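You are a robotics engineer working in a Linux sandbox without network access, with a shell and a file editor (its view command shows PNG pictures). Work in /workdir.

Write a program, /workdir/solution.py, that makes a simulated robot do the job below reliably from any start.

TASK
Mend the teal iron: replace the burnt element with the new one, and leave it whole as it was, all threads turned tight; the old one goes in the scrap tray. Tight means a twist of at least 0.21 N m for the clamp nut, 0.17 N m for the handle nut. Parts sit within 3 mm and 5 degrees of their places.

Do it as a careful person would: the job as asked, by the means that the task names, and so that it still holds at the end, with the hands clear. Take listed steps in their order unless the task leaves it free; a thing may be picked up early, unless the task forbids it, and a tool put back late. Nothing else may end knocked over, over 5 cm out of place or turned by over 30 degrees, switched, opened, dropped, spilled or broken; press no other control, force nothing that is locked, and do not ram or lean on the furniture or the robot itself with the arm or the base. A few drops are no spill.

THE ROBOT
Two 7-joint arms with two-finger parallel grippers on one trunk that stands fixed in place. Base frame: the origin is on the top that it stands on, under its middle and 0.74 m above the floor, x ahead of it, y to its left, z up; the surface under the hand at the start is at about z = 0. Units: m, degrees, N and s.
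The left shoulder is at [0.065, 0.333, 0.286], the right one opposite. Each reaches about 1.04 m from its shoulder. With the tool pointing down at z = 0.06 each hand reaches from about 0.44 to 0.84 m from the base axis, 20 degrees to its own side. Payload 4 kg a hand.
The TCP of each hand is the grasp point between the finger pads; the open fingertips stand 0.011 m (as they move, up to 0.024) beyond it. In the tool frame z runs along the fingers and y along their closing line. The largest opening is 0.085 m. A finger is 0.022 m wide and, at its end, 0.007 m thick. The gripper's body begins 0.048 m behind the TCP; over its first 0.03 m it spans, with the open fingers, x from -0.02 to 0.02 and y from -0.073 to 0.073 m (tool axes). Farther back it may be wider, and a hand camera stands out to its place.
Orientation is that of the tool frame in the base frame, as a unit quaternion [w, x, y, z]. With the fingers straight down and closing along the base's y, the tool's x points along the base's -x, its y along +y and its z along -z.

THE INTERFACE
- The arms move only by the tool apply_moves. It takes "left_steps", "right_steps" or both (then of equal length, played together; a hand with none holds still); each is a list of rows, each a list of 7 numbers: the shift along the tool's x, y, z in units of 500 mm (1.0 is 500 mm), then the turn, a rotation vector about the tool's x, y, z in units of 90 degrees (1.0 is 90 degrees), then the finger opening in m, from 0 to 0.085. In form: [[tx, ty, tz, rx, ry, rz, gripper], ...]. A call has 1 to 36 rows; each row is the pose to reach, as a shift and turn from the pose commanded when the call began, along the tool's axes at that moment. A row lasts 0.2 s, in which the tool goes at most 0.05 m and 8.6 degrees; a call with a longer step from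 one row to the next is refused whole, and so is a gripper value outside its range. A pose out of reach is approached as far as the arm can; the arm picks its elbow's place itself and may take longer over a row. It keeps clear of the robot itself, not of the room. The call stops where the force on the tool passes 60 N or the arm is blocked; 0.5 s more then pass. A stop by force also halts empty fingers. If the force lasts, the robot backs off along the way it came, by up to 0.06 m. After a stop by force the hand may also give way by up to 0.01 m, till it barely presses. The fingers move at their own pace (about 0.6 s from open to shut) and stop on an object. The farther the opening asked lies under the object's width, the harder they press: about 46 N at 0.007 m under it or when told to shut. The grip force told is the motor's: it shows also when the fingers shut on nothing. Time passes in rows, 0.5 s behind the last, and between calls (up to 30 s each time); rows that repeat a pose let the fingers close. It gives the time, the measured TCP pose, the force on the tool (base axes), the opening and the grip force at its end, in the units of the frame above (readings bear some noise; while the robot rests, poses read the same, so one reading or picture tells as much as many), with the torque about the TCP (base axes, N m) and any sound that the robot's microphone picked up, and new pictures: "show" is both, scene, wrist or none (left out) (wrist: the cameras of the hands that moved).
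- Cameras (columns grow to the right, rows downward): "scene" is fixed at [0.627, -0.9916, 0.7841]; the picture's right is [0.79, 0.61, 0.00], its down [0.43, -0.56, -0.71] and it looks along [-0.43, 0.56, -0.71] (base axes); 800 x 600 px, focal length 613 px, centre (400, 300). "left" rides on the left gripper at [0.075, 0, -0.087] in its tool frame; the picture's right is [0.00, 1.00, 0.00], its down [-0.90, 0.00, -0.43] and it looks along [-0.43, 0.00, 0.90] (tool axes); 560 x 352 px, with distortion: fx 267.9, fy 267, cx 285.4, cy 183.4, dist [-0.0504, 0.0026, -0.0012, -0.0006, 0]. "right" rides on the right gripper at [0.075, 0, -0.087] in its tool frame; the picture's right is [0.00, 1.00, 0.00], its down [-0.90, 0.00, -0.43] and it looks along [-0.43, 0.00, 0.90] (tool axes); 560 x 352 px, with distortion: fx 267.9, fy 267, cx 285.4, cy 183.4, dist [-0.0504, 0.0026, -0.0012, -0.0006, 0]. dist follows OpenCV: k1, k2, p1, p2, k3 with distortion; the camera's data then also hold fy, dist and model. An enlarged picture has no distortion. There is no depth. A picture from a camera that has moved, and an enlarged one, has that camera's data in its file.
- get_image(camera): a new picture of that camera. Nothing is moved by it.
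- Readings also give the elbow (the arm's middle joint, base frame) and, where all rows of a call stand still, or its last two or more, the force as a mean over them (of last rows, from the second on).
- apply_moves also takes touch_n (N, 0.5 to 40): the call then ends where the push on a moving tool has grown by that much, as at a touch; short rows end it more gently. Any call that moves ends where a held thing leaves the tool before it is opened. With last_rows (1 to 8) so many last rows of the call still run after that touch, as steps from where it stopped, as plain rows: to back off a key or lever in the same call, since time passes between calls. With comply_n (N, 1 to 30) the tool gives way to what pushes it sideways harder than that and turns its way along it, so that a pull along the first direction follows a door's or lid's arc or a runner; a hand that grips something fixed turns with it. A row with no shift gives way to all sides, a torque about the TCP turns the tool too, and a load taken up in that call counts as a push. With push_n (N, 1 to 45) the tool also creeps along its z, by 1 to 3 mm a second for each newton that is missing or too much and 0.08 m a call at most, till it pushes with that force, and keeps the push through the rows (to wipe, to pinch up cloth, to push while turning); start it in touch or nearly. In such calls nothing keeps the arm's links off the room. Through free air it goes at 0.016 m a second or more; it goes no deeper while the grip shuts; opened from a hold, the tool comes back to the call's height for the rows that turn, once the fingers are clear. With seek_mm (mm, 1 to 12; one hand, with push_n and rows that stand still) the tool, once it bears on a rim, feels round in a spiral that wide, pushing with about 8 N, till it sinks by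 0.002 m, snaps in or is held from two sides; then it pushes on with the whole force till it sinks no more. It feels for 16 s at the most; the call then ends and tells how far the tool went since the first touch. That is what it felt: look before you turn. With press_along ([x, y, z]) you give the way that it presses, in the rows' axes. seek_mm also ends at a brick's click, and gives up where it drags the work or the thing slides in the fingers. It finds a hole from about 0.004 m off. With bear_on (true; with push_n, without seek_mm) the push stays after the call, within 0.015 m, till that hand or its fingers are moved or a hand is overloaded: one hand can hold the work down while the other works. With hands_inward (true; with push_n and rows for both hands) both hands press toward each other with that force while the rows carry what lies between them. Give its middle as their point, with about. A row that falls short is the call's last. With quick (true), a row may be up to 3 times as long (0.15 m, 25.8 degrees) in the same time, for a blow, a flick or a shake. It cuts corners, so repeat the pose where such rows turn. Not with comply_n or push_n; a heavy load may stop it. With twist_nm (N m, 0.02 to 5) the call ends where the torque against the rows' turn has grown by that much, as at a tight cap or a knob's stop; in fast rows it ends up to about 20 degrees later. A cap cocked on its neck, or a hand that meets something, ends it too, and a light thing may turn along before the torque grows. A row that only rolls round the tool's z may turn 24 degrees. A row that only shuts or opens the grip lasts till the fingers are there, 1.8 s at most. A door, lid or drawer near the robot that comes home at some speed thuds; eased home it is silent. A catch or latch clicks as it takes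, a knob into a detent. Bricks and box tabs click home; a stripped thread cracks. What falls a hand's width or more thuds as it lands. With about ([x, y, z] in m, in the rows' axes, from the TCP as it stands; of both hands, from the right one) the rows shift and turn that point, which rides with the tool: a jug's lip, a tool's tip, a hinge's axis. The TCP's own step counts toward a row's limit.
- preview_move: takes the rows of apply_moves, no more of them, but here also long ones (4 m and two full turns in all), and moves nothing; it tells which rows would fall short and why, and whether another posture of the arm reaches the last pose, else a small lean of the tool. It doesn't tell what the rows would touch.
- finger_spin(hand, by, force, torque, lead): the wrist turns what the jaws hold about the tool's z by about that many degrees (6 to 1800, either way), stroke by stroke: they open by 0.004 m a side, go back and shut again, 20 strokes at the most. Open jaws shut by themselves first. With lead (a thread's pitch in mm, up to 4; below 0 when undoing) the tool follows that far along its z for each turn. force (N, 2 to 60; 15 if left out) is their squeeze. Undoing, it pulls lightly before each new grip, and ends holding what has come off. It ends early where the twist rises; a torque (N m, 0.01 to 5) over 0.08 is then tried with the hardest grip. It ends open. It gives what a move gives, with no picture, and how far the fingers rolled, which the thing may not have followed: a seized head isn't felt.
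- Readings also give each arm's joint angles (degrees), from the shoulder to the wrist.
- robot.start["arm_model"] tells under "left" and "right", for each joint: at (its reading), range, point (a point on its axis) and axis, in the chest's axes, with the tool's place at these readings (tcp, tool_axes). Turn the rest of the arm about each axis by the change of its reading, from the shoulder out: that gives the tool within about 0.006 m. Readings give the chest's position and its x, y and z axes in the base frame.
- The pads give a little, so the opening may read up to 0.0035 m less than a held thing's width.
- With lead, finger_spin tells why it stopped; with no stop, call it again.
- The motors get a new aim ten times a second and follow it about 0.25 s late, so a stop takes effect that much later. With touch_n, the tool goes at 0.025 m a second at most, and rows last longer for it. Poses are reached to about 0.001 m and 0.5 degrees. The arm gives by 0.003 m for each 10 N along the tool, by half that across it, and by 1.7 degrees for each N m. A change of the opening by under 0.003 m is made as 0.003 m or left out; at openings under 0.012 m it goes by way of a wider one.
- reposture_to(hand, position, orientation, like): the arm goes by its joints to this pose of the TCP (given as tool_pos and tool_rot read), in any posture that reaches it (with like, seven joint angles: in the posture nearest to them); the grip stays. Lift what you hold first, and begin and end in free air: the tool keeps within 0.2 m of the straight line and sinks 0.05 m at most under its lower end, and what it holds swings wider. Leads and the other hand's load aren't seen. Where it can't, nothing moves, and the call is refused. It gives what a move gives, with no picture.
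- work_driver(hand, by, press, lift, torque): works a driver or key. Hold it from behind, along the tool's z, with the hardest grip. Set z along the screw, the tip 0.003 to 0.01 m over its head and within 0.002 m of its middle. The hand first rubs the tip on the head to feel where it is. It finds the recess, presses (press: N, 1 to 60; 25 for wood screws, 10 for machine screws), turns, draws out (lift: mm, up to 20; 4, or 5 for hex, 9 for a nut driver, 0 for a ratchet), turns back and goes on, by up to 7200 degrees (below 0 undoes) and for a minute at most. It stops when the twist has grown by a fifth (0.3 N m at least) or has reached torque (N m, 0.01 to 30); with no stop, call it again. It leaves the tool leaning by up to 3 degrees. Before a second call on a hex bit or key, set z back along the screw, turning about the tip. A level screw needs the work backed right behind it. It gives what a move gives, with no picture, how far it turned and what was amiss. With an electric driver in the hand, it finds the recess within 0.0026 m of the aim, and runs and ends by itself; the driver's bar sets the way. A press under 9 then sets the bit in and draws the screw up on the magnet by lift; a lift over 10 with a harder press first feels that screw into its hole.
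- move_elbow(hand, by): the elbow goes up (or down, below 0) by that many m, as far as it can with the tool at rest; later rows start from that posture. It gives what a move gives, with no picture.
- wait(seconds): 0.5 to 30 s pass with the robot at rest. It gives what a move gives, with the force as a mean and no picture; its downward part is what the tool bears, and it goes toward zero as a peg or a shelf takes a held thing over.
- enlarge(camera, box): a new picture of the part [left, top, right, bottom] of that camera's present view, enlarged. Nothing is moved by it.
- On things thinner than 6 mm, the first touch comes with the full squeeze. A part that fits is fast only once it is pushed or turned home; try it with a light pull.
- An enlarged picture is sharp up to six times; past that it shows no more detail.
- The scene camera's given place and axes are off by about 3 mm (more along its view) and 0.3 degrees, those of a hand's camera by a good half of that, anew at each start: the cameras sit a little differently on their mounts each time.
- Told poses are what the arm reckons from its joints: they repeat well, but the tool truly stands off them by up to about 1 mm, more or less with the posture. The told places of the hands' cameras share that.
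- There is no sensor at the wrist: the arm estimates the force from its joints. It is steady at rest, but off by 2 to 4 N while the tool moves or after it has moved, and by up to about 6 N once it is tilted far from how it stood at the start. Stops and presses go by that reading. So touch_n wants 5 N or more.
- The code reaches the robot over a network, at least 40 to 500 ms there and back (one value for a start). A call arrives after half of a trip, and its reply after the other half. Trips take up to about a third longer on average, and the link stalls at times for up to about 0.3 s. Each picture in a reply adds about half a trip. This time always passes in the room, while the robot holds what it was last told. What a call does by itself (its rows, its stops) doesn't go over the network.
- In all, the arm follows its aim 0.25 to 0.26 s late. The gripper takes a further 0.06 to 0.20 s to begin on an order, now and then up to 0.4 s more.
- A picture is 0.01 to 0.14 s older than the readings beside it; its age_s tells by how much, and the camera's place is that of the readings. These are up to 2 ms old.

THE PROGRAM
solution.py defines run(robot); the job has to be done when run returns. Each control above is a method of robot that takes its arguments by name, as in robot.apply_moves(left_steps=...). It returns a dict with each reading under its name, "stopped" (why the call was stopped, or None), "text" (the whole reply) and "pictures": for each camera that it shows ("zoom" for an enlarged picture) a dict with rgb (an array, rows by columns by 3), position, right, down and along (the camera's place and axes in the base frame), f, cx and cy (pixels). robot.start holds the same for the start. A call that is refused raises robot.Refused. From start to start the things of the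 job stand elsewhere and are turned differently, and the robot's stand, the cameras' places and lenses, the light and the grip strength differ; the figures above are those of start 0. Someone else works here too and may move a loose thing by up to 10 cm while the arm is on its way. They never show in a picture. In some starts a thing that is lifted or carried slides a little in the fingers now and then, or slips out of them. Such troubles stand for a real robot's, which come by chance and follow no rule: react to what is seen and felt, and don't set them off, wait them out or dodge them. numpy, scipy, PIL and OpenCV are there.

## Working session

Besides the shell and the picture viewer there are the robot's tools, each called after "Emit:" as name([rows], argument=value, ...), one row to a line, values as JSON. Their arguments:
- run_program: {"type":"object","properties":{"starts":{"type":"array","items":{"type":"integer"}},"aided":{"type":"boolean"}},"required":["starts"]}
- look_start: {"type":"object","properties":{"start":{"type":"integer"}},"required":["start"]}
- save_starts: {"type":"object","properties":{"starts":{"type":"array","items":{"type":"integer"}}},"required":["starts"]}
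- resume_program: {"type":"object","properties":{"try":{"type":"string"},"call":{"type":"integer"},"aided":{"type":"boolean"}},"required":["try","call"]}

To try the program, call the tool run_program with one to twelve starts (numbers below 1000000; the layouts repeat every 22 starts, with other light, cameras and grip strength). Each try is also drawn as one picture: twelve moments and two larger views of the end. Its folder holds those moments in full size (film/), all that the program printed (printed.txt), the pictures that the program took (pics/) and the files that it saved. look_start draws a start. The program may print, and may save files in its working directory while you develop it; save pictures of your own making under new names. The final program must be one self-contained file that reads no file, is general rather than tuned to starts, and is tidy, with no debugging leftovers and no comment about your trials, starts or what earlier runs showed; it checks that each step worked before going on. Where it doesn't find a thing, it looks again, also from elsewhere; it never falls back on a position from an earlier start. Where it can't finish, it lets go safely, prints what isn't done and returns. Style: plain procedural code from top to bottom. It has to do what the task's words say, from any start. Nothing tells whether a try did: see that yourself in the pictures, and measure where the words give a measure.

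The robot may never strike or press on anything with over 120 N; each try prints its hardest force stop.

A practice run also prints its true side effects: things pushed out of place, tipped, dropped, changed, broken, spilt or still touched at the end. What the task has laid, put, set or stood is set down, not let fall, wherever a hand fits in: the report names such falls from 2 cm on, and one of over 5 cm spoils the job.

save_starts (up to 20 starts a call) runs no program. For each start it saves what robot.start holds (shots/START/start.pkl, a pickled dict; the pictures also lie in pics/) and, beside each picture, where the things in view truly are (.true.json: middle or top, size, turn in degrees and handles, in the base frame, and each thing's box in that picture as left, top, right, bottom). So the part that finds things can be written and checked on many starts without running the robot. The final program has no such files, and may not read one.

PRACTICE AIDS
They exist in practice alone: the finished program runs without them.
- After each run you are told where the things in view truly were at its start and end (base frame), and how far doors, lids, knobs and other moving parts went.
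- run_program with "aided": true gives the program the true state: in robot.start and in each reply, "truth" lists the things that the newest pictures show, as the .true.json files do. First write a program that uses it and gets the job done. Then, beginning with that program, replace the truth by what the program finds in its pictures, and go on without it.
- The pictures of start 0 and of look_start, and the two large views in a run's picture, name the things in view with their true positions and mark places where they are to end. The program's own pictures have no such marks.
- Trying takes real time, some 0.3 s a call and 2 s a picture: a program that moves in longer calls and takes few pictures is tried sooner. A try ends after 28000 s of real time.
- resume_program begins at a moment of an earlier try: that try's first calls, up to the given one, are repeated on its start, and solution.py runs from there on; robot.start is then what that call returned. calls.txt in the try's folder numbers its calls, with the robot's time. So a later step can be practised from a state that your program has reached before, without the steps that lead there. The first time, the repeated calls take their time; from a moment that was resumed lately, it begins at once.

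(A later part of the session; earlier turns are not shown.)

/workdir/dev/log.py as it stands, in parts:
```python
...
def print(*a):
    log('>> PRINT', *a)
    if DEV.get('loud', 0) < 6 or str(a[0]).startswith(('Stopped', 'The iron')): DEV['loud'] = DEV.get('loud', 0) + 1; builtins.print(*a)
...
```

Emit:
run_program(starts=[185,165,167,170,173,175])

```text
start 185: the program ran to its end; ended at 2460 s after 876 calls; force stops 1, the hardest at 60 N; side effects: none; picture: runs/061_start185/film.png
truly, at the start (base frame, m): new element middle [0.311, -0.116, 0.012], turned 81.0 degrees; iron hood middle [0.2, -0.338, 0.039], turned 90.0 degrees; iron handle middle [0.2, -0.342, 0.091], turned 90.0 degrees; heat knob middle [0.2, -0.342, 0.069], turned 90.0 degrees; handle nut middle [0.2, -0.399, 0.127], turned 90.0 degrees; handle nut middle [0.2, -0.285, 0.127], turned 90.0 degrees; scrap tray top [0.215, -0.552, 0.004], turned 85.0 degrees; scrap tray middle [0.215, -0.552, 0.011], turned 85.0 degrees; cockerel latch middle [0.29, -0.74, 0.037], turned 90.0 degrees; blue reel middle [0.3, 0.08, 0.021], turned -90.0 degrees; soleplate middle [0.2, -0.331, 0.07], turned 90.0 degrees; red reel middle [0.3, 0.155, 0.021], turned -90.0 degrees; yellow reel middle [0.225, 0.08, 0.021], turned -90.0 degrees; brass nut middle [0.19, -0.73, 0.007], turned -90.0 degrees
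truly, at the end (base frame, m): new element middle [0.2, -0.34, 0.027], turned 90.0 degrees; iron hood middle [0.201, -0.34, 0.039], turned 90.0 degrees; iron handle middle [0.201, -0.342, 0.091], turned 90.0 degrees; heat knob middle [0.2, -0.343, 0.069], turned 88.0 degrees; handle nut middle [0.2, -0.401, 0.127], turned -74.0 degrees; handle nut middle [0.2, -0.286, 0.127], turned 68.0 degrees; burnt element middle [0.216, -0.554, 0.016], turned 175.0 degrees; scrap tray top [0.215, -0.552, 0.004], turned 85.0 degrees; soleplate middle [0.2, -0.332, 0.07], turned 90.0 degrees; scrap tray middle [0.215, -0.552, 0.011], turned 85.0 degrees; leaflet middle [-0.136, -0.322, 0.133], turned 82.0 degrees; cockerel latch middle [0.29, -0.74, 0.037], turned 90.0 degrees; brass nut middle [0.19, -0.73, 0.007], turned -90.0 degrees; grip pillar middle [0.12, -0.73, 0.023], turned -90.0 degrees
Trying again, as the left hand was stopped: out of reach.
Trying again, as the left hand was stopped: out of reach.
Trying again, as the rear nut has slipped out of the fingers.
Trying again, as the rear nut has slipped out of the fingers.
Trying again, as the fingers did not close on the rear nut.
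Trying again, as the fingers did not close on the rear nut.
Trying again, as the fingers did not close on the rear nut.
Trying again, as the fingers did not close on the rear nut.
Trying again, as the right hand was stopped: stopped in row 1 (right hand): the force on the tool passed its limit at 60 N (the readings are from after the stop); the commanded pose is now the measured one.
Trying again, as the fingers did not close on the rear nut.
Trying again, as the fingers did not close on the rear nut.
Trying again, as the fingers did not close on the rear nut.
Trying again, as the fingers did not close on the rear nut.
Trying again, as the fingers did not close on the rear nut.
Trying again, as the fingers did not close on the rear nut.
Trying again, as the fingers did not close on the rear nut.
Stopped, as the fingers did not close on the rear nut. Not done: fit the rear nut.

start 165: the program ran to its end; ended at 2407 s after 659 calls; force stops 0; side effects: none; picture: runs/061_start165/film.png
truly, at the start (base frame, m): new element middle [0.354, -0.084, 0.012], turned -38.0 degrees; iron hood middle [0.487, -0.274, 0.039], turned 135.0 degrees; iron handle middle [0.489, -0.277, 0.091], turned 135.0 degrees; heat knob middle [0.489, -0.277, 0.069], turned 135.0 degrees; handle nut middle [0.53, -0.317, 0.127], turned 135.0 degrees; handle nut middle [0.449, -0.237, 0.127], turned 135.0 degrees; scrap tray top [0.62, -0.469, 0.004], turned 107.0 degrees; leaflet middle [0.344, -0.555, 0.133], turned 139.0 degrees; soleplate middle [0.481, -0.269, 0.07], turned 135.0 degrees; scrap tray middle [0.62, -0.469, 0.011], turned 107.0 degrees; reel pin middle [0.205, -0.056, 0.044], turned -45.0 degrees; blue reel middle [0.262, 0.092, 0.021],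 turned -45.0 degrees
truly, at the end (base frame, m): new element middle [0.486, -0.274, 0.028], turned 134.0 degrees; iron hood middle [0.484, -0.274, 0.039], turned 134.0 degrees; iron handle middle [0.487, -0.276, 0.091], turned 134.0 degrees; heat knob middle [0.488, -0.276, 0.069], turned 132.0 degrees; handle nut middle [0.527, -0.317, 0.127], turned 90.0 degrees; handle nut middle [0.448, -0.235, 0.127], turned 116.0 degrees; burnt element middle [0.618, -0.472, 0.016], turned 17.0 degrees; scrap tray top [0.62, -0.469, 0.004], turned 107.0 degrees
Trying again, as the clamp nut has slipped out of the fingers.
The iron is mended.

start 167: the program ran to its end; ended at 2694 s after 900 calls; force stops 0; side effects: none; picture: runs/061_start167/film.png
truly, at the start (base frame, m): new element middle [0.226, -0.286, 0.012], turned 46.0 degrees; iron hood middle [0.15, -0.538, 0.039], turned 90.0 degrees; iron handle middle [0.15, -0.542, 0.091], turned 90.0 degrees; heat knob middle [0.15, -0.542, 0.069], turned 90.0 degrees; handle nut middle [0.15, -0.599, 0.127], turned 90.0 degrees; handle nut middle [0.15, -0.485, 0.127], turned 90.0 degrees; scrap tray top [0.118, -0.762, 0.004], turned 68.0 degrees; scrap tray middle [0.118, -0.762, 0.011], turned 68.0 degrees; soleplate middle [0.15, -0.53, 0.07], turned 90.0 degrees; leaflet middle [-0.156, -0.515, 0.133], turned 99.0 degrees; grip pillar middle [0.07, -0.93, 0.023], turned -90.0 degrees; red reel middle [0.25, -0.045, 0.021], turned -90.0 degrees; blue reel middle [0.25, -0.12, 0.021], turned -90.0 degrees; brass nut middle [0.14, -0.93, 0.007], turned -90.0 degrees; yellow bobbin middle [0.26, 0.025, 0.006], turned -90.0 degrees; cockerel latch middle [0.24, -0.94, 0.037], turned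 90.0 degrees
truly, at the end (base frame, m): iron hood middle [0.152, -0.538, 0.039], turned 89.0 degrees; iron handle middle [0.152, -0.542, 0.091], turned 89.0 degrees; heat knob middle [0.151, -0.543, 0.069], turned 89.0 degrees; handle nut middle [0.15, -0.6, 0.127], turned 69.0 degrees; handle nut middle [0.152, -0.486, 0.127], turned 64.0 degrees; burnt element middle [0.117, -0.763, 0.016], turned 158.0 degrees; scrap tray top [0.118, -0.762, 0.004], turned 68.0 degrees
Trying again, as the clamp nut has slipped out of the fingers.
The iron is mended.

start 170: the program ran to its end; ended at 2536 s after 836 calls; force stops 0; side effects: none; picture: runs/061_start170/film.png
truly, at the start (base frame, m): new element middle [0.243, -0.248, 0.012], turned 17.0 degrees; iron hood middle [0.15, -0.538, 0.039], turned 90.0 degrees; iron handle middle [0.15, -0.542, 0.091], turned 90.0 degrees; heat knob middle [0.15, -0.542, 0.069], turned 90.0 degrees; handle nut middle [0.15, -0.599, 0.127], turned 90.0 degrees; handle nut middle [0.15, -0.485, 0.127], turned 90.0 degrees; scrap tray top [0.152, -0.799, 0.004], turned 112.0 degrees; soleplate middle [0.15, -0.531, 0.07], turned 90.0 degrees; scrap tray middle [0.152, -0.799, 0.011], turned 112.0 degrees; red reel middle [0.25, -0.045, 0.021], turned -90.0 degrees; yellow bobbin middle [0.26, 0.025, 0.006], turned -90.0 degrees; blue reel middle [0.25, -0.12, 0.021], turned -90.0 degrees; grip pillar middle [0.07, -0.93, 0.023], turned -90.0 degrees
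truly, at the end (base frame, m): iron hood middle [0.149, -0.538, 0.039], turned 89.0 degrees; iron handle middle [0.148, -0.542, 0.091], turned 89.0 degrees; heat knob middle [0.149, -0.543, 0.069], turned 88.0 degrees; handle nut middle [0.149, -0.6, 0.127], turned 59.0 degrees; handle nut middle [0.15, -0.486, 0.127], turned 69.0 degrees; burnt element middle [0.151, -0.799, 0.016], turned -159.0 degrees; scrap tray top [0.152, -0.799, 0.004], turned 112.0 degrees
The iron is mended.

start 173: the program ran to its end; ended at 2307 s after 742 calls; force stops 0; side effects: none; picture: runs/061_start173/film.png
truly, at the start (base frame, m): new element middle [0.213, -0.02, 0.012], turned -180.0 degrees; iron hood middle [0.2, -0.288, 0.039], turned 90.0 degrees; iron handle middle [0.2, -0.292, 0.091], turned 90.0 degrees; heat knob middle [0.2, -0.292, 0.069], turned 90.0 degrees; handle nut middle [0.2, -0.349, 0.127], turned 90.0 degrees; handle nut middle [0.2, -0.235, 0.127], turned 90.0 degrees; scrap tray top [0.162, -0.549, 0.004], turned 85.0 degrees; cockerel latch middle [0.29, -0.69, 0.037], turned 90.0 degrees; scrap tray middle [0.162, -0.549, 0.011], turned 85.0 degrees; blue reel middle [0.3, 0.13, 0.021], turned -90.0 degrees; brass nut middle [0.19, -0.68, 0.007], turned -90.0 degrees; hinge pin middle [0.291, -0.77, 0.012], turned 90.0 degrees; soleplate middle [0.2, -0.28, 0.07], turned 90.0 degrees; red reel middle [0.3, 0.205, 0.021], turned -90.0 degrees; brass nut middle [0.19, -0.75, 0.007], turned -90.0 degrees
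truly, at the end (base frame, m): iron hood middle [0.2, -0.286, 0.039], turned 89.0 degrees; iron handle middle [0.198, -0.289, 0.091], turned 89.0 degrees; heat knob middle [0.199, -0.29, 0.069], turned 89.0 degrees; handle nut middle [0.198, -0.347, 0.127], turned 61.0 degrees; handle nut middle [0.2, -0.233, 0.127], turned 74.0 degrees; burnt element middle [0.161, -0.551, 0.016], turned -5.0 degrees; scrap tray top [0.162, -0.549, 0.004], turned 85.0 degrees
Trying again, as the front nut has slipped out of the fingers.
Trying again, as the fingers did not close on the rear nut.
The iron is mended.

start 175: the program ran to its end; ended at 2318 s after 651 calls; force stops 0; side effects: none; picture: runs/061_start175/film.png
truly, at the start (base frame, m): new element middle [0.469, -0.088, 0.012], turned -43.0 degrees; iron hood middle [0.487, -0.274, 0.039], turned 135.0 degrees; iron handle middle [0.489, -0.277, 0.091], turned 135.0 degrees; heat knob middle [0.489, -0.277, 0.069], turned 135.0 degrees; handle nut middle [0.53, -0.317, 0.127], turned 135.0 degrees; handle nut middle [0.449, -0.237, 0.127], turned 135.0 degrees; scrap tray top [0.63, -0.467, 0.004], turned 154.0 degrees; leaflet middle [0.309, -0.505, 0.133], turned 135.0 degrees; reel pin middle [0.205, -0.057, 0.044], turned -45.0 degrees
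truly, at the end (base frame, m): new element middle [0.489, -0.275, 0.028], turned 134.0 degrees; iron hood middle [0.487, -0.273, 0.039], turned 134.0 degrees; iron handle middle [0.491, -0.278, 0.091], turned 134.0 degrees; heat knob middle [0.49, -0.277, 0.069], turned 131.0 degrees; handle nut middle [0.529, -0.318, 0.127], turned 95.0 degrees; handle nut middle [0.451, -0.236, 0.127], turned 96.0 degrees; burnt element middle [0.633, -0.469, 0.016], turned 64.0 degrees; scrap tray top [0.63, -0.467, 0.004], turned 154.0 degrees
Trying again, as the fingers did not close on the new element.
The iron is mended.
```

```bash
cd /workdir; wc -l runs/061_start185/calls.txt; tail -n 190 runs/061_start185/calls.txt | awk '{printf "%s:%s:%s ", $1,$2,substr($4,1,5)} END{print ""}'; ls runs/061_start185/pics | tail -n 70 | grep png | tr '\n' ' '; ls runs/061_start185/film
```

```text
876 runs/061_start185/calls.txt
687:2054.2:repos 688:2055.3:apply 689:2055.4:enlar 690:2056.5:apply 691:2062.8:apply 692:2064.0:apply 693:2070.8:apply 694:2077.2:apply 695:2078.2:apply 696:2083.0:repos 697:2091.9:repos 698:2093.1:apply 699:2093.1:enlar 700:2094.9:enlar 701:2097.6:enlar 702:2100.5:enlar 703:2111.8:repos 704:2120.9:repos 705:2122.3:apply 706:2122.4:enlar 707:2124.4:enlar 708:2126.9:enlar 709:2129.8:enlar 710:2141.6:repos 711:2148.2:repos 712:2149.0:apply 713:2149.1:enlar 714:2151.0:enlar 715:2153.7:enlar 716:2156.4:enlar 717:2166.1:repos 718:2170.8:repos 719:2171.5:apply 720:2171.6:enlar 721:2173.4:enlar 722:2176.0:enlar 723:2178.4:enlar 724:2182.4:repos 725:2183.2:apply 726:2183.2:enlar 727:2183.4:enlar 728:2198.9:repos 729:2199.7:apply 730:2199.8:enlar 731:2199.9:enlar 732:2215.8:repos 733:2216.6:apply 734:2216.6:enlar 735:2216.7:enlar 736:2231.4:repos 737:2232.6:apply 738:2232.6:enlar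 739:2237.7:repos 740:2238.5:apply 741:2238.5:enlar 742:2239.7:apply 743:2246.0:apply 744:2247.1:apply 745:2249.1:apply 746:2252.5:apply 747:2253.3:apply 748:2255.3:apply 749:2258.1:apply 750:2259.0:apply 751:2261.2:apply 752:2261.3:enlar 753:2266.7:repos 754:2271.0:repos 755:2272.2:apply 756:2272.3:enlar 757:2277.8:repos 758:2278.6:apply 759:2278.6:enlar 760:2279.7:apply 761:2286.0:apply 762:2287.2:apply 763:2294.1:apply 764:2297.5:apply 765:2298.9:apply 766:2299.9:apply 767:2300.9:apply 768:2301.8:apply 769:2303.2:apply 770:2304.2:apply 771:2308.1:apply 772:2308.9:apply 773:2309.9:apply 774:2311.3:apply 775:2318.1:repos 776:2318.8:apply 777:2318.9:enlar 778:2320.0:apply 779:2323.0:apply 780:2324.2:apply 781:2325.6:apply 782:2326.9:apply 783:2328.4:apply 784:2328.4:enlar 785:2329.5:apply 786:2332.5:apply 787:2333.7:apply 788:2335.1:apply 789:2336.5:apply 790:2337.8:repos 791:2338.8:apply 792:2338.9:enlar 793:2339.9:apply 794:2342.9:apply 795:2344.1:apply 796:2345.5:apply 797:2346.8:apply 798:2349.4:repos 799:2350.6:apply 800:2350.7:enlar 801:2351.8:apply 802:2354.8:apply 803:2356.0:apply 804:2357.4:apply 805:2358.8:apply 806:2360.7:repos 807:2361.7:apply 808:2361.8:enlar 809:2362.9:apply 810:2365.8:apply 811:2367.0:apply 812:2367.9:apply 813:2369.3:apply 814:2371.0:repos 815:2372.0:apply 816:2372.1:enlar 817:2373.4:apply 818:2376.3:apply 819:2377.5:apply 820:2379.5:apply 821:2380.9:apply 822:2382.5:repos 823:2383.5:apply 824:2383.6:enlar 825:2384.9:apply 826:2387.8:apply 827:2389.0:apply 828:2390.4:apply 829:2391.8:apply 830:2394.6:repos 831:2395.6:apply 832:2395.7:enlar 833:2396.8:apply 834:2399.8:apply 835:2400.9:apply 836:2402.3:apply 837:2403.7:apply 838:2405.5:repos 839:2406.8:apply 840:2406.9:enlar 841:2408.1:apply 842:2411.1:apply 843:2412.4:apply 844:2414.0:apply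 845:2415.4:apply 846:2418.0:repos 847:2419.0:apply 848:2419.0:enlar 849:2420.1:apply 850:2423.1:apply 851:2424.3:apply 852:2425.9:apply 853:2427.2:apply 854:2428.5:apply 855:2428.6:enlar 856:2429.6:apply 857:2432.6:apply 858:2433.8:apply 859:2435.2:apply 860:2436.6:apply 861:2439.2:repos 862:2440.2:apply 863:2440.2:enlar 864:2441.5:apply 865:2444.5:apply 866:2445.7:apply 867:2446.6:apply 868:2448.0:apply 869:2450.4:repos 870:2451.3:apply 871:2451.4:enlar 872:2452.5:apply 873:2455.5:apply 874:2457.1:apply 875:2458.5:apply 876:2459.8:apply 
767_zoom.png 768_zoom.png 769_zoom.png 773_zoom.png 774_zoom.png 775_zoom.png 776_zoom.png 780_zoom.png 781_zoom.png 782_zoom.png 783_zoom.png 786_zoom.png 787_zoom.png 791_zoom.png 792_zoom.png 795_zoom.png 796_zoom.png 799_zoom.png 802_zoom.png 813_zoom.png 817_zoom.png 820_zoom.png 839_zoom.png 846_zoom.png 854_zoom.png 862_zoom.png 870_zoom.png 878_zoom.png 886_zoom.png 894_zoom.png 902_zoom.png 910_zoom.png 917_zoom.png 926_zoom.png 934_zoom.png 00_0s.png
01_70s.png
02_140s.png
03_259s.png
04_413s.png
05_578s.png
06_894s.png
07_1167s.png
08_1439s.png
09_1773s.png
10_2077s.png
11_2460s.png
```

View /workdir/runs/061_start185/film.png

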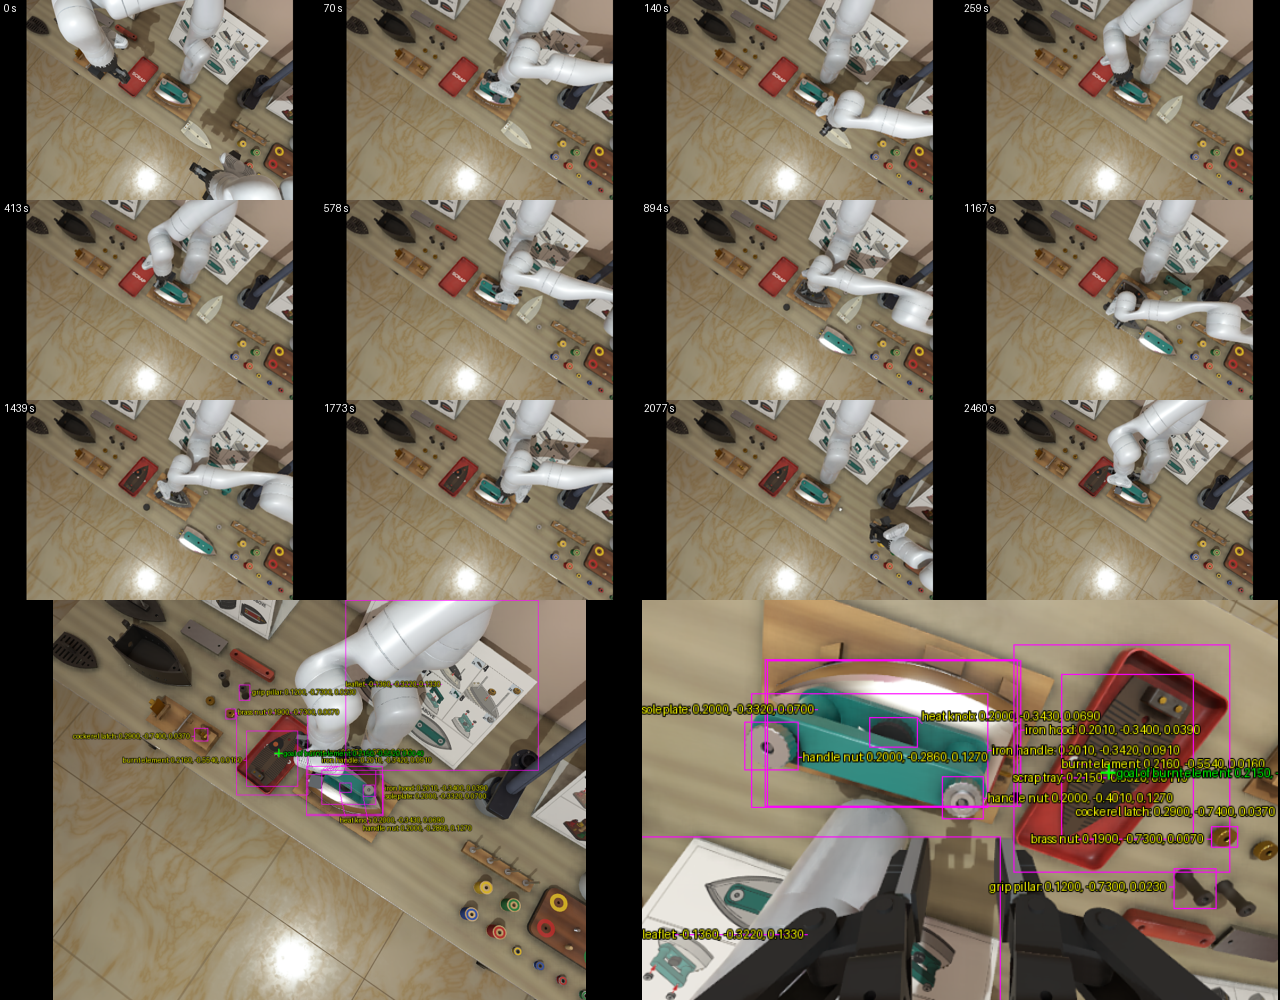

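```bash
cd /workdir; sed -n 300,472p src/e_see.py; grep -n "^GRIP\|^SEAT\|^TURNS\|^PITCH\|^STUD\|^ROLL" -A3 src/b_model.py
```

```text
            heights[under] = np.maximum(heights[under], PLACE[other][2, 3] + top)
    poses[:, 2, 3] += heights
    return poses[free]


def searched(view, name, T, reach, turn=180):
    """Some poses within reach of T, and lying as it does, at which a picture may show a thing."""
    found = edges(name, moved(np.linalg.inv(T), T[None, :3, 3] + [0, 0, 2])[0])
    if name in ROUND:
        return likeliest(view, found, landed(name, around(name, T, reach, 0, 0.003)), 0.0015, 10, 0.015)
    return likeliest(view, found, around(name, T, reach, turn, 0.005), 0.0025, 4)


def teal_mask(view):
    red, green, blue = np.moveaxis(cv2.GaussianBlur(view['rgb'].astype(np.float32), (0, 0), 1), -1, 0)
    return ((green > 1.25 * red + 4) & (blue > 0.6 * green) & (blue < 1.2 * green)).astype(np.uint8)


def iron_in(view):
    """The pose of the whole iron on its jig that a picture bears out best, and how well."""
    spots = np.stack(np.meshgrid(np.arange(-0.3, 0.95, 0.008), np.arange(-0.95, 0.95, 0.008), [0]), -1)[:, :, 0]
    bar, teal, scored = at_height([[u, 0] for u in np.linspace(-0.04, 0.04, 5)], 0.113), teal_mask(view), []
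    for yaw in range(0, 360, 8):
        seen = (pixels(view, spots + point).astype(np.float32) for point in moved(pose(yaw=yaw), bar))
        some = spots[sum(cv2.remap(teal, at, None, cv2.INTER_NEAREST) for at in seen) >= 4]
        for cell in np.unique(some // 0.2, axis=0):
            poses = matrices([[*spot, yaw, 0, 0] for spot in some[(some // 0.2 == cell).all(1)]])
            found = edges('iron', moved(np.linalg.inv(poses[0]), view['pose'][None, :3, 3])[0])[::4]
            scores = support(view, found, poses, 0.003) / len(found)
            scored.append((scores.max(), poses[scores.argmax()]))
    starts = [T for _, T in sorted(scored, key=lambda fit: -fit[0])[:6]]
    return best_fit([view], 'iron', [refine([view], 'iron', T, LEVEL * 4, 0.008) for T in starts])


# ---------------------------------------------------------------- finding the things

def note(name, T):
    """Keep a thing's pose; the parts on the iron go along with its sole."""
    for part in FITTED if name == 'sole' else ():
        PLACE[part] = T @ np.linalg.inv(PLACE['sole']) @ PLACE[part]
    PLACE[name] = T


def close_up(hand, name, T):
    return snapshot(hand, moved(T, SKIN[name]))


def sighted(name, hand):
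    """Look at a thing where it should be; tell whether it is there, and note just how it lies.

    A part that sits on both studs is placed best by them."""
    if name not in ROUND and at_home(name):
        PLACE[name] = seat(name)
        name = 'sole'
    view = close_up(hand, name, PLACE[name])
    score, T = fitted(view, name, PLACE[name], *((0.003, 1.5) if name == 'sole' else ()))
    if score < (0.2 if name == 'sole' else 0.36):
        return False
    note(name, T)
    return True


def check_hold(hand):
    """Look at how a part hangs in the fingers; tell whether it has slid there."""
    follow_hand(hand)
    name = ARM[hand]['part']
    if name in ROUND:
        return False
    before = PLACE[name]
    score, T = fitted_in_hand(close_up(hand, name, before), name, before)
    if score > 0.36:
        PLACE[name], ARM[hand]['hold'] = T, np.linalg.inv(T) @ tool(hand)
    return score <= 0.36 or apart(before, T) > 0.0045


def tray_stays(hand):
    """Whether the tray stands where it did, unless what the hand holds hides it."""
    before = PLACE['tray']
    if len(edges_in(close_up(hand, 'tray', before), 'tray', before)) < 80:
        return True
    return sighted('tray', hand) and apart(before, PLACE['tray']) < 0.005


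def element_clings(hand):
    """Whether the burnt element has come up with the plate."""
    name, rise = 'burnt element', PLACE['plate'][2, 3] - SEAT['plate'][2, 3]
    view = close_up(hand, name, PLACE[name])
    lying, lifted = (fitted(view, name, pose(z=z) @ PLACE[name], 0.003, 1, HANGING)[0] for z in (0, rise))
    return lifted > lying


def lookouts(point):
    """Points of the bench, first the one given, and a wide picture of each from above."""
    others = moved(PLACE['jig'], at_height([[0.16, 0], [-0.16, 0], [0, 0.14], [0.2, 0.2], [-0.2, 0.2], [0, -0.1]], 0))
    others = sorted(others, key=lambda other: np.linalg.norm(other - point))
    for count, spot in enumerate([point] * 3 + others):
        routes = (plan_view(hand, spot, far, 120 * count) for far in (0.4, 0.34, 0.48) for hand in by_reach(spot))
        route = next(filter(None, routes), None)
        if route:
            begin(route, WIDE)
            yield spot, snapshot(route['hand'])


def resting(name, spot, thorough):
    """The ways in which a thing may lie at a spot: on the bench, or else up on something."""
    yaw = numbers(PLACE[name])[3]
    if name not in SEAT:
        return [pose(*spot[:2], 0, yaw)]
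    rolls = (0, 90, 180) if name == 'handle' else (0,)
    heights = (0, 0.02, 0.046, 0.075) if thorough and name not in ROUND else (0,)
    return [pose(*spot[:2], z, yaw) @ lying(name, roll) for roll in rolls for z in heights]


def tipped(view, name, T):
    """Poses that a picture shows much as it does T, but with the thing tipped one way or another."""
    pivot = pose(z=SKIN[name][:, 2].max() - 0.009)
    ray = (view['pose'] - T @ pivot)[:3, 3]
    rolls = range(0, 360, 20) if name == 'handle' else (0, 12, -12, 25, -25)
    for pitch, roll in itertools.product((0, 8, -8), rolls):
        U = T @ pivot @ pose(roll=-numbers(T)[5]) @ pose(pitch=pitch, roll=roll) @ np.linalg.inv(pivot)
        sunk = moved(T, SKIN[name])[:, 2].min() - moved(U, SKIN[name])[:, 2].min()
        yield pose(*ray * sunk / ray[2]) @ U


def rolled_over(view, name, T):
    """The fits of a round part near T: upright, upside down and, if it is low down, on its side in every direction."""
    half, floor = pose(z=SOLIDS[name][0][2] / 2), moved(T, SKIN[name])[:, 2].min()
    ways = [(0, 0), (0, 180)] + [(yaw, 90) for yaw in range(0, 360, 30) if floor < 0.012]
    poses = [pose(z=floor, yaw=yaw + numbers(T)[3]) @ lying(name, roll) for yaw, roll in ways]
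    return [fitted(view, name, pose(*(T @ half - U @ half)[:2, 3]) @ U, 0.009, 16) for U in poses]


def supported(name, T):
    """Whether a part at T lies flat on the bench or touches something that props it up."""
    points = moved(T, SKIN[name])
    others = np.concatenate([moved(U, SKIN[other]) for other, U in PLACE.items() if other != name])
    flat = np.abs(T[2, :3]).max() > 0.996 and points[:, 2].min() < 0.004
    return flat or cKDTree(others).query(points)[0].min() < 0.01


def settled(view, name, T):
    """The pose near T that fits a picture best, and how well: a level one, unless the thing clearly lies askew."""
    if name in ROUND:
        return max(rolled_over(view, name, T), key=lambda fit: fit[0])
    level = fitted(view, name, T)
    if name not in SEAT:
        return level
    askew = [fitted(view, name, U, 0.012, 2, ASKEW) for U in tipped(view, name, level[1])]
    askew = [(score - (0.06 if supported(name, U) else 0.2), U) for score, U in askew if apart(U, level[1]) > 0.005]
    return max([level, *askew], key=lambda fit: fit[0])


def examine(name):
    """Look at a loose round part from three sides, to be sure which way round it lies."""
    T = PLACE[name]
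    views = (close_up(view['camera'], name, T) for _, view in itertools.islice(lookouts(T[:3, 3]), 3))
    ways = list(zip(*[rolled_over(view, name, T) for view in views]))
    scores = [np.mean([score for score, _ in fits]) for fits in ways]
    scores[1] *= 1.07       # a bottom has all the edges of a top and more, so one that fits about as well is one
    PLACE[name] = max(ways[np.argmax(scores)], key=lambda fit: fit[0])[1]


def sightings(name, spot, view, thorough):
    """The best fits of a thing round a spot that a wide picture shows, each made in a close-up."""
    rough = [T for way in resting(name, spot, thorough) for T in searched(view, name, way, 0.16)]
    fits = [fitted(view, name, pose(z=TRAY_FLOOR * (name in SEAT and in_tray(name, T))) @ T) for T in rough]
    for _, T in sorted(fits, key=lambda fit: -fit[0])[:3 if name in ROUND else 2]:
        yield settled(close_up(view['camera'], name, T), name, T)
    if name in SEAT and np.linalg.norm((spot - PLACE['sole'][:3, 3])[:2]) < 0.1:
        score, T = fitted(close_up(view['camera'], name, seat(name)), name, seat(name), 0.003, 1.5, HANGING)
        yield score + 0.12, T


23:STUD = 0.057        # the studs stand this far before and behind the spindle
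24:STUD_TOP = 0.132
25-SPINDLE_TOP = 0.072
26-
27-# Each thing as upright prisms: outline, bottom, top.
--
48:SEAT = {'rear nut': pose(-STUD, z=0.12), 'front nut': pose(STUD, z=0.12), 'handle': pose(z=0.062),
49-        'knob': pose(z=0.062), 'hood': pose(z=0.016), 'clamp nut': pose(z=0.03), 'plate': pose(z=0.019),
50-        'burnt element': pose(z=0.016), 'new element': pose(z=0.016)}
51-ROUND = ('rear nut', 'front nut', 'clamp nut', 'knob')
--
53:PITCH = {'rear nut': 0.001, 'front nut': 0.001, 'clamp nut': 0.00125}
54-KNOB_FLAT = 10      # from this side, and each 30 degrees on, the pads lie flat on the knob and it does not turn in them
55:ROLL = 8            # degrees a row as a nut is turned; a faster roll swings the elbow about
56:TURNS = 6           # about so many turns take a nut from the start of its thread to its seat
57-
58-# How each part is gripped: where along it, how high the fingertips end, its width there, and the opening.
59:GRIP = {'rear nut': (0, 0.0025, 0.025, 0.038), 'front nut': (0, 0.0025, 0.025, 0.038),
60-        'handle': (0, 0.036, 0.029, 0.042), 'knob': (0, 0.002, 0.036, 0.048), 'hood': (0, 0.0365, 0.042, 0.054),
61-        'clamp nut': (0, 0.004, 0.028, 0.04), 'plate': (-0.012, 0.003, 0.058, 0.069),
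62-        'burnt element': (-0.077, 0.0045, 0.036, 0.05), 'new element': (-0.077, 0.0045, 0.036, 0.05)}
```

```bash
cd /workdir; python3 - <<'EOF'
import cv2, numpy as np, glob, json
fs=sorted(glob.glob('runs/061_start185/pics/*_zoom.png'))
fs=[f for f in fs if int(f.split('/')[-1][:3])>=700]
print(len(fs))
sel=fs[-24:]
tiles=[]
for f in sel:
    im=cv2.imread(f); h,w=im.shape[:2]; s=320/max(h,w); im=cv2.resize(im,None,fx=s,fy=s); t=np.zeros((240,320,3),np.uint8); im=im[:240]; t[:im.shape[0],:im.shape[1]]=im
    cv2.putText(t,f.split('/')[-1][:3],(4,18),0,0.6,(0,255,255),2); tiles.append(t)
cv2.imwrite('/tmp/m185.png',np.vstack([np.hstack(tiles[i:i+6]) for i in range(0,24,6)]))
print(open(sel[-1].replace('.png','.json')).read())
EOF
sed -n 560,690p runs/061_start185/calls.txt | awk '{printf "%s:%s:%s ", $1,$2,substr($4,1,3)} END{print ""}'; sed -n 27,47p src/b_model.py
```

```text
53
{"position": [0.2862, -0.3746, 0.2958], "right": [0.3109, -0.9505, 0.0013], "down": [-0.8283, -0.2702, 0.4907], "along": [-0.466, -0.1536, -0.8713], "f": 1009.4, "cx": 283.2, "cy": 241.2, "age_s": 0.023}
560:1642.8:app 561:1644.0:app 562:1646.6:app 563:1648.2:app 564:1649.0:app 565:1651.0:app 566:1652.2:app 567:1656.0:rep 568:1658.3:rep 569:1660.3:app 570:1660.3:enl 571:1662.3:rep 572:1665.9:rep 573:1667.3:rep 574:1668.1:app 575:1668.2:enl 576:1669.3:app 577:1674.3:app 578:1676.0:app 579:1682.9:app 580:1686.7:app 581:1686.8:enl 582:1689.4:app 583:1690.4:app 584:1691.3:app 585:1692.3:app 586:1698.3:app 587:1700.0:app 588:1701.4:app 589:1709.0:rep 590:1710.3:app 591:1710.3:enl 592:1712.8:rep 593:1713.5:app 594:1713.6:enl 595:1714.7:app 596:1721.0:app 597:1722.2:app 598:1729.1:app 599:1731.0:app 600:1732.4:app 601:1733.3:app 602:1734.3:app 603:1735.3:app 604:1737.1:app 605:1738.7:app 606:1740.0:app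 607:1744.0:rep 608:1744.8:app 609:1744.8:enl 610:1745.9:app 611:1748.9:app 612:1750.1:app 613:1756.2:app 614:1762.9:app 615:1767.5:app 616:1773.2:app 617:1778.6:app 618:1784.8:app 619:1789.8:app 620:1795.8:app 621:1801.2:app 622:1807.0:app 623:1811.2:app 624:1817.2:app 625:1821.3:app 626:1827.3:app 627:1833.1:app 628:1839.6:app 629:1843.8:app 630:1850.0:app 631:1855.0:app 632:1861.0:app 633:1865.2:app 634:1871.1:app 635:1876.1:app 636:1881.7:app 637:1885.9:app 638:1891.7:app 639:1896.3:app 640:1902.0:app 641:1907.8:app 642:1913.4:app 643:1916.9:app 644:1921.3:app 645:1924.7:app 646:1928.2:app 647:1929.3:app 648:1931.7:app 649:1935.1:app 650:1938.6:app 651:1939.7:app 652:1942.1:app 653:1946.2:app 654:1950.5:app 655:1952.0:app 656:1953.3:app 657:1955.2:rep 658:1956.0:app 659:1956.1:enl 660:1960.8:rep 661:1961.6:app 662:1961.7:enl 663:1962.8:app 664:1969.0:app 665:1970.2:app 666:1972.7:app 667:1973.9:app 668:1975.4:app 669:1978.7:rep 670:1980.1:app 671:1980.1:enl 672:1982.3:enl 673:1984.6:enl 674:1987.3:enl 675:1990.8:rep 676:1991.6:app 677:1991.7:enl 678:1991.8:enl 679:2007.0:rep 680:2007.8:app 681:2007.9:enl 682:2008.0:enl 683:2024.0:rep 684:2024.8:app 685:2024.8:enl 686:2024.9:enl 687:2054.2:rep 688:2055.3:app 689:2055.4:enl 690:2056.5:app 
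# Each thing as upright prisms: outline, bottom, top.
NUT = [(disc(0.0125), 0, 0.014)]
ELEMENT = [(boat(-0.085, 0.0903, 0.0404), 0, 0.003), (slab(-0.0845, -0.069, 0.0178, 0.002), 0.003, 0.021)]
SOLIDS = {
    'rear nut': NUT, 'front nut': NUT, 'burnt element': ELEMENT, 'new element': ELEMENT,
    'handle': [(slab(-0.074, 0.074, 0.0145, 0.0125), 0.04, 0.058),
               (disc(0.0135, -STUD), 0, 0.04), (disc(0.0135, STUD), 0, 0.04)],
    'knob': [(disc(0.018), 0, 0.014)],
    'hood': [(boat(-0.092, 0.114, 0.0545), 0, 0.034), (slab(-0.078, 0.0753, 0.0208, 0.014), 0.034, 0.046),
             (slab(-0.106, -0.092, 0.012), 0.017, 0.022)],
    'clamp nut': [(disc(0.014), 0, 0.013)],
    'plate': [(boat(-0.066, 0.087, 0.029), 0, 0.011)],
    'sole': [(boat(-0.0935, 0.1155, 0.056), 0.008, 0.016), (disc(0.003), 0.016, SPINDLE_TOP),
             (disc(0.003, -STUD), 0.016, STUD_TOP), (disc(0.003, STUD), 0.016, STUD_TOP)],
    'jig': [(slab(-0.125, 0.13, 0.08), 0, 0.008), (boat(-0.109, 0.115, 0.071), 0.008, 0.016)],
    'tray': [(slab(-0.1075, 0.1075, 0.0575, 0.012), 0, 0.022)],
}
TRAY_FLOOR = 0.004
LEAFLET = np.array([[-0.21, -0.0965, 0], [0.21, -0.0965, 0], [0.21, 0.06, 0.265], [-0.21, 0.06, 0.265]])

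# Each part's place on the iron, in the order in which they come off.
```

View /tmp/m185.png

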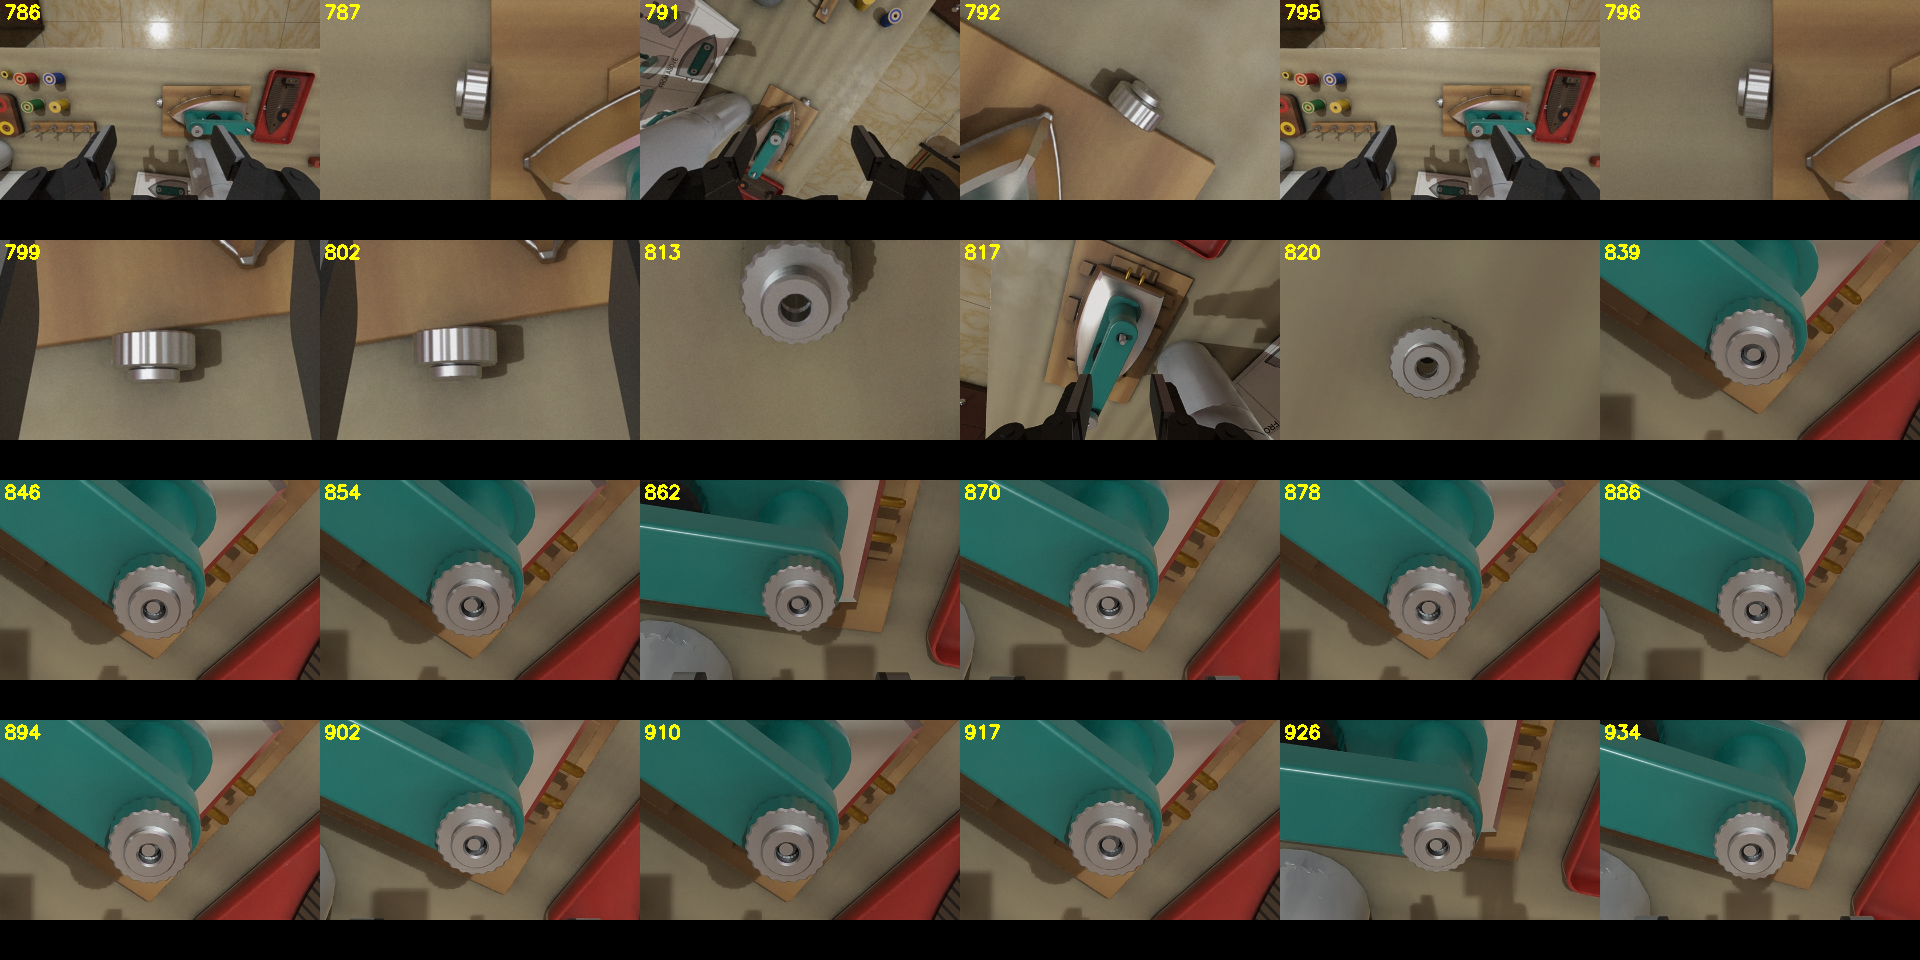

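```bash
cd /workdir; python3 - <<'EOF'
import glob,re
for f in sorted(glob.glob('runs/*/log.txt')):
    L=open(f).read().split('\n')
    for i,l in enumerate(L):
        if re.match(r'## \[\d+\] slide_on .*nut',l):
            j=i+1
            while j<len(L) and not L[j].startswith('##'): j+=1
            seg=L[i:j]
            zs=[(re.search(r'p\[([^\]]*)\]',s).group(1).split(',')[2], 'seek' in s, 'touch_n' in s, 'TOUCH' in s) for s in seg if ' apply' in s]
            ft=[z for z in zs if z[2]]
            if not ft: continue
            k=zs.index(ft[0]); drop=float(zs[k-1][0])-min(float(z[0]) for z in zs[k:])
            if any(z[1] for z in zs) or drop>0.0145 and 'clamp' not in l or not ft[-1][3]:
                print(f,i,l,'drop %.4f'%drop,[ (z[0],'S'*z[1]+'t'*z[2]+'T'*z[3]) for z in zs[k-1:]])
EOF
grep -n -m1 -A14 "slide_on rear nut" runs/057_start139/log.txt | cut -c1-220
```

```text
runs/028_start0/log.txt 699 ## [1402] slide_on clamp nut right drop 0.1036 [(' 0.1707', '')]
runs/028_start0/log.txt 907 ## [1806] slide_on front nut right drop 0.0602 [(' 0.2126', '')]
runs/028_start0/log.txt 1115 ## [2142] slide_on rear nut right drop 0.0600 [(' 0.2131', '')]
runs/028_start4/log.txt 766 ## [1418] slide_on clamp nut right drop 0.1057 [(' 0.1701', '')]
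runs/028_start4/log.txt 1080 ## [1978] slide_on front nut right drop 0.0605 [(' 0.2131', '')]
runs/028_start4/log.txt 1238 ## [2276] slide_on rear nut right drop 0.0603 [(' 0.2126', '')]
runs/033_start23/log.txt 568 ## [1120] slide_on front nut right drop 0.0605 [(' 0.213', '')]
runs/033_start23/log.txt 796 ## [1476] slide_on rear nut right drop 0.0598 [(' 0.2125', '')]
runs/033_start24/log.txt 876 ## [1769] slide_on front nut left drop 0.0602 [(' 0.2136', '')]
runs/033_start25/log.txt 587 ## [1173] slide_on front nut right drop 0.0604 [(' 0.2125', '')]
runs/033_start25/log.txt 822 ## [1532] slide_on rear nut right drop 0.0608 [(' 0.2133', '')]
runs/033_start28/log.txt 594 ## [1373] slide_on clamp nut right drop 0.1055 [(' 0.17', '')]
runs/033_start30/log.txt 941 ## [1911] slide_on front nut left drop 0.0596 [(' 0.2147', '')]
runs/033_start31/log.txt 857 ## [1675] slide_on front nut right drop 0.0594 [(' 0.2132', '')]
runs/033_start32/log.txt 794 ## [1698] slide_on front nut right drop 0.0598 [(' 0.2124', '')]
runs/033_start32/log.txt 902 ## [1939] slide_on rear nut right drop 0.0603 [(' 0.2138', '')]
runs/033_start43/log.txt 566 ## [1221] slide_on front nut right drop 0.0600 [(' 0.2124', '')]
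runs/033_start43/log.txt 784 ## [1605] slide_on rear nut right drop 0.0590 [(' 0.2104', '')]
runs/036_start47/log.txt 618 ## [1382] slide_on front nut right drop 0.0128 [(' 0.1646', ''), (' 0.1578', 'tT'), (' 0.1578', 'tT'), (' 0.1518', 'S'), (' 0.1518', 'tT'), (' 0.1518', ''), (' 0.2117', '')]
runs/036_start47/log.txt 696 ## [1561] slide_on rear nut right drop 0.0119 [(' 0.1645', ''), (' 0.159', 'tT'), (' 0.16', 'tT'), (' 0.1527', 'S'), (' 0.1527', 'tT'), (' 0.1526', ''), (' 0.2132', '')]
runs/037_start3/log.txt 720 ## [1562] slide_on rear nut right drop 0.0123 [(' 0.1646', ''), (' 0.1582', 'tT'), (' 0.1593', 'tT'), (' 0.1523', 'S'), (' 0.1523', 'tT'), (' 0.1523', ''), (' 0.2124', '')]
runs/038_start28/log.txt 545 ## [1633] slide_on clamp nut right drop 0.0415 [(' 0.1063', ''), (' 0.0699', 'tT'), (' 0.0698', 'tT'), (' 0.0648', 'S'), (' 0.0648', 'tT'), (' 0.0648', ''), (' 0.1702', '')]
runs/041_start52/log.txt 849 ## [2121] slide_on rear nut right drop 0.0120 [(' 0.1653', ''), (' 0.1595', 'tT'), (' 0.1595', 'tT'), (' 0.1533', 'S'), (' 0.1533', 'tT'), (' 0.1533', ''), (' 0.2137', '')]
runs/041_start54/log.txt 514 ## [1413] slide_on clamp nut right drop 0.0414 [(' 0.1063', ''), (' 0.0698', 'tT'), (' 0.0697', 'tT'), (' 0.065', 'S'), (' 0.065', 'tT'), (' 0.0649', ''), (' 0.1706', '')]
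runs/041_start54/log.txt 850 ## [2103] slide_on front nut right drop 0.0118 [(' 0.1643', ''), (' 0.1585', 'tT'), (' 0.1585', 'tT'), (' 0.1525', 'S'), (' 0.1525', 'tT'), (' 0.1525', ''), (' 0.2125', '')]
runs/041_start54/log.txt 1032 ## [2539] slide_on rear nut right drop 0.0127 [(' 0.1646', ''), (' 0.1582', 'tT'), (' 0.1582', 'tT'), (' 0.152', 'S'), (' 0.152', 'tT'), (' 0.1519', ''), (' 0.2122', '')]
runs/041_start57/log.txt 519 ## [1364] slide_on clamp nut right drop 0.0408 [(' 0.1055', ''), (' 0.0691', 'tT'), (' 0.0691', 'tT'), (' 0.0647', 'S'), (' 0.0647', 'tT'), (' 0.0647', ''), (' 0.1702', '')]
runs/042_start60/log.txt 608 ## [1434] slide_on clamp nut right drop 0.0415 [(' 0.1061', ''), (' 0.0698', 'tT'), (' 0.0697', 'tT'), (' 0.0646', 'S'), (' 0.0646', 'tT'), (' 0.0646', ''), (' 0.1702', '')]
runs/042_start65/log.txt 683 ## [1791] slide_on front nut right drop 0.0126 [(' 0.1644', ''), (' 0.1582', 'tT'), (' 0.1582', 'tT'), (' 0.1518', 'S'), (' 0.1518', 'tT'), (' 0.1519', ''), (' 0.2126', '')]
runs/042_start66/log.txt 937 ## [2288] slide_on rear nut right drop 0.0125 [(' 0.1648', ''), (' 0.1584', 'tT'), (' 0.1584', 'tT'), (' 0.1523', 'S'), (' 0.1523', 'tT'), (' 0.1523', ''), (' 0.2131', '')]
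runs/057_start133/log.txt 451 ## [1291] slide_on clamp nut right drop 0.0414 [(' 0.1062', ''), (' 0.0696', 'tT'), (' 0.0696', 'tT'), (' 0.0648', 'S'), (' 0.0648', 'tT'), (' 0.0651', ''), (' 0.1701', '')]
runs/057_start140/log.txt 767 ## [1938] slide_on rear nut right drop 0.0128 [(' 0.1661', ''), (' 0.1598', 'tT'), (' 0.1598', 'tT'), (' 0.1534', 'S'), (' 0.1534', 'tT'), (' 0.1533', ''), (' 0.2135', '')]
runs/057_start142/log.txt 532 ## [1318] slide_on clamp nut right drop 0.0407 [(' 0.1056', ''), (' 0.07', 'tT'), (' 0.07', 'tT'), (' 0.065', 'S'), (' 0.065', 'tT'), (' 0.0649', ''), (' 0.1706', '')]
702:## [2021] slide_on rear nut right
703-578 [2022] r apply3  p[0.5266, -0.318, 0.1638] a[135.0, 0.1, 180.1] F[0.8, -1.1, -1.0] T0.02 w0.0248 q[0, 30, -3, 95, 2, 55, 132]  
704-579 [2023] r apply2  p[0.5269, -0.3179, 0.1652] a[135.0, -0.1, 180.4] F[2.2, -1.5, -0.4] T-0.03 w0.0248 q[0, 30, -3, 94, 2, 56, 132]  
705-580 [2024] r apply2  p[0.5263, -0.318, 0.1645] a[135.0, -0.1, 179.7] F[0.7, -0.6, -1.6] T0.0 w0.0248 q[-1, 30, -3, 95, 1, 55, 132]  
706-581 [2026] r apply2  p[0.5262, -0.3175, 0.1651] a[135.0, 0.3, 180.1] F[3.6, 0.2, -1.5] T-0.02 w0.0248 q[0, 30, -3, 95, 2, 55, 132]  
707-582 [2028] r apply6 {'touch_n': 6} p[0.5268, -0.3178, 0.1535] a[135.0, 0.3, 180.1] F[1.3, -0.3, -0.6] T0.01 w0.0248 q[0, 30, -3, 96, 2, 54, 132] row 6 (right hand): TOUCH 
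708-583 [2029] r apply1  p[0.5257, -0.3178, 0.1535] a[135.0, 0.3, 180.1] F[1.5, -1.3, -0.7] T0.06 w0.0375 q[0, 30, -3, 96, 2, 54, 132]  
709-584 [2031] r apply4  p[0.5263, -0.318, 0.2135] a[135.0, 0.3, 180.1] F[2.7, -1.0, -0.5] T0.03 w0.0375 q[-1, 26, -4, 90, 2, 63, 132]  
710-## [2031] tighten rear nut
711-## [2031] come_to_nut rear nut -1
712-585 [2034] r repos0 {'like': [-15.0, 29.0, -25.0, 90.0, 13.0, 64.0, 122.0]} p[0.526, -0.3183, 0.2127] a[134.5, -0.0, 179.9] F[3.6, -1.3, 1.1] T-0.17 w0.0375 q[-15, 29, -25, 90, 13, 64, 122]  
713-586 [2034] r apply1  p[0.5259, -0.318, 0.2125] a[134.6, -0.1, 180.0] F[3.6, -1.3, 1.4] T-0.19 w0.0375 q[-15, 29, -25, 90, 13, 64, 122]  
714-@@ sighted rear nut #74 0s True scores [0.62] [  0.5258  -0.3176   0.126  134.9721   0.       0.    ] moved 0.5 err [-0.2 -0.6 -0. ] yaw 0.0 tilt 0
715-588 [2036] r apply1  p[0.5259, -0.318, 0.2125] a[134.6, -0.1, 180.0] F[3.5, -1.4, 1.3] T-0.18 w0.0375 q[-15, 29, -25, 90, 13, 64, 122]  
716-589 [2040] r apply4 {'touch_n': 6} p[0.5257, -0.3173, 0.1527] a[134.6, -0.1, 180.0] F[3.2, -0.3, 0.1] T0.08 w0.0375 q[-14, 33, -24, 95, 16, 55, 120]  
```

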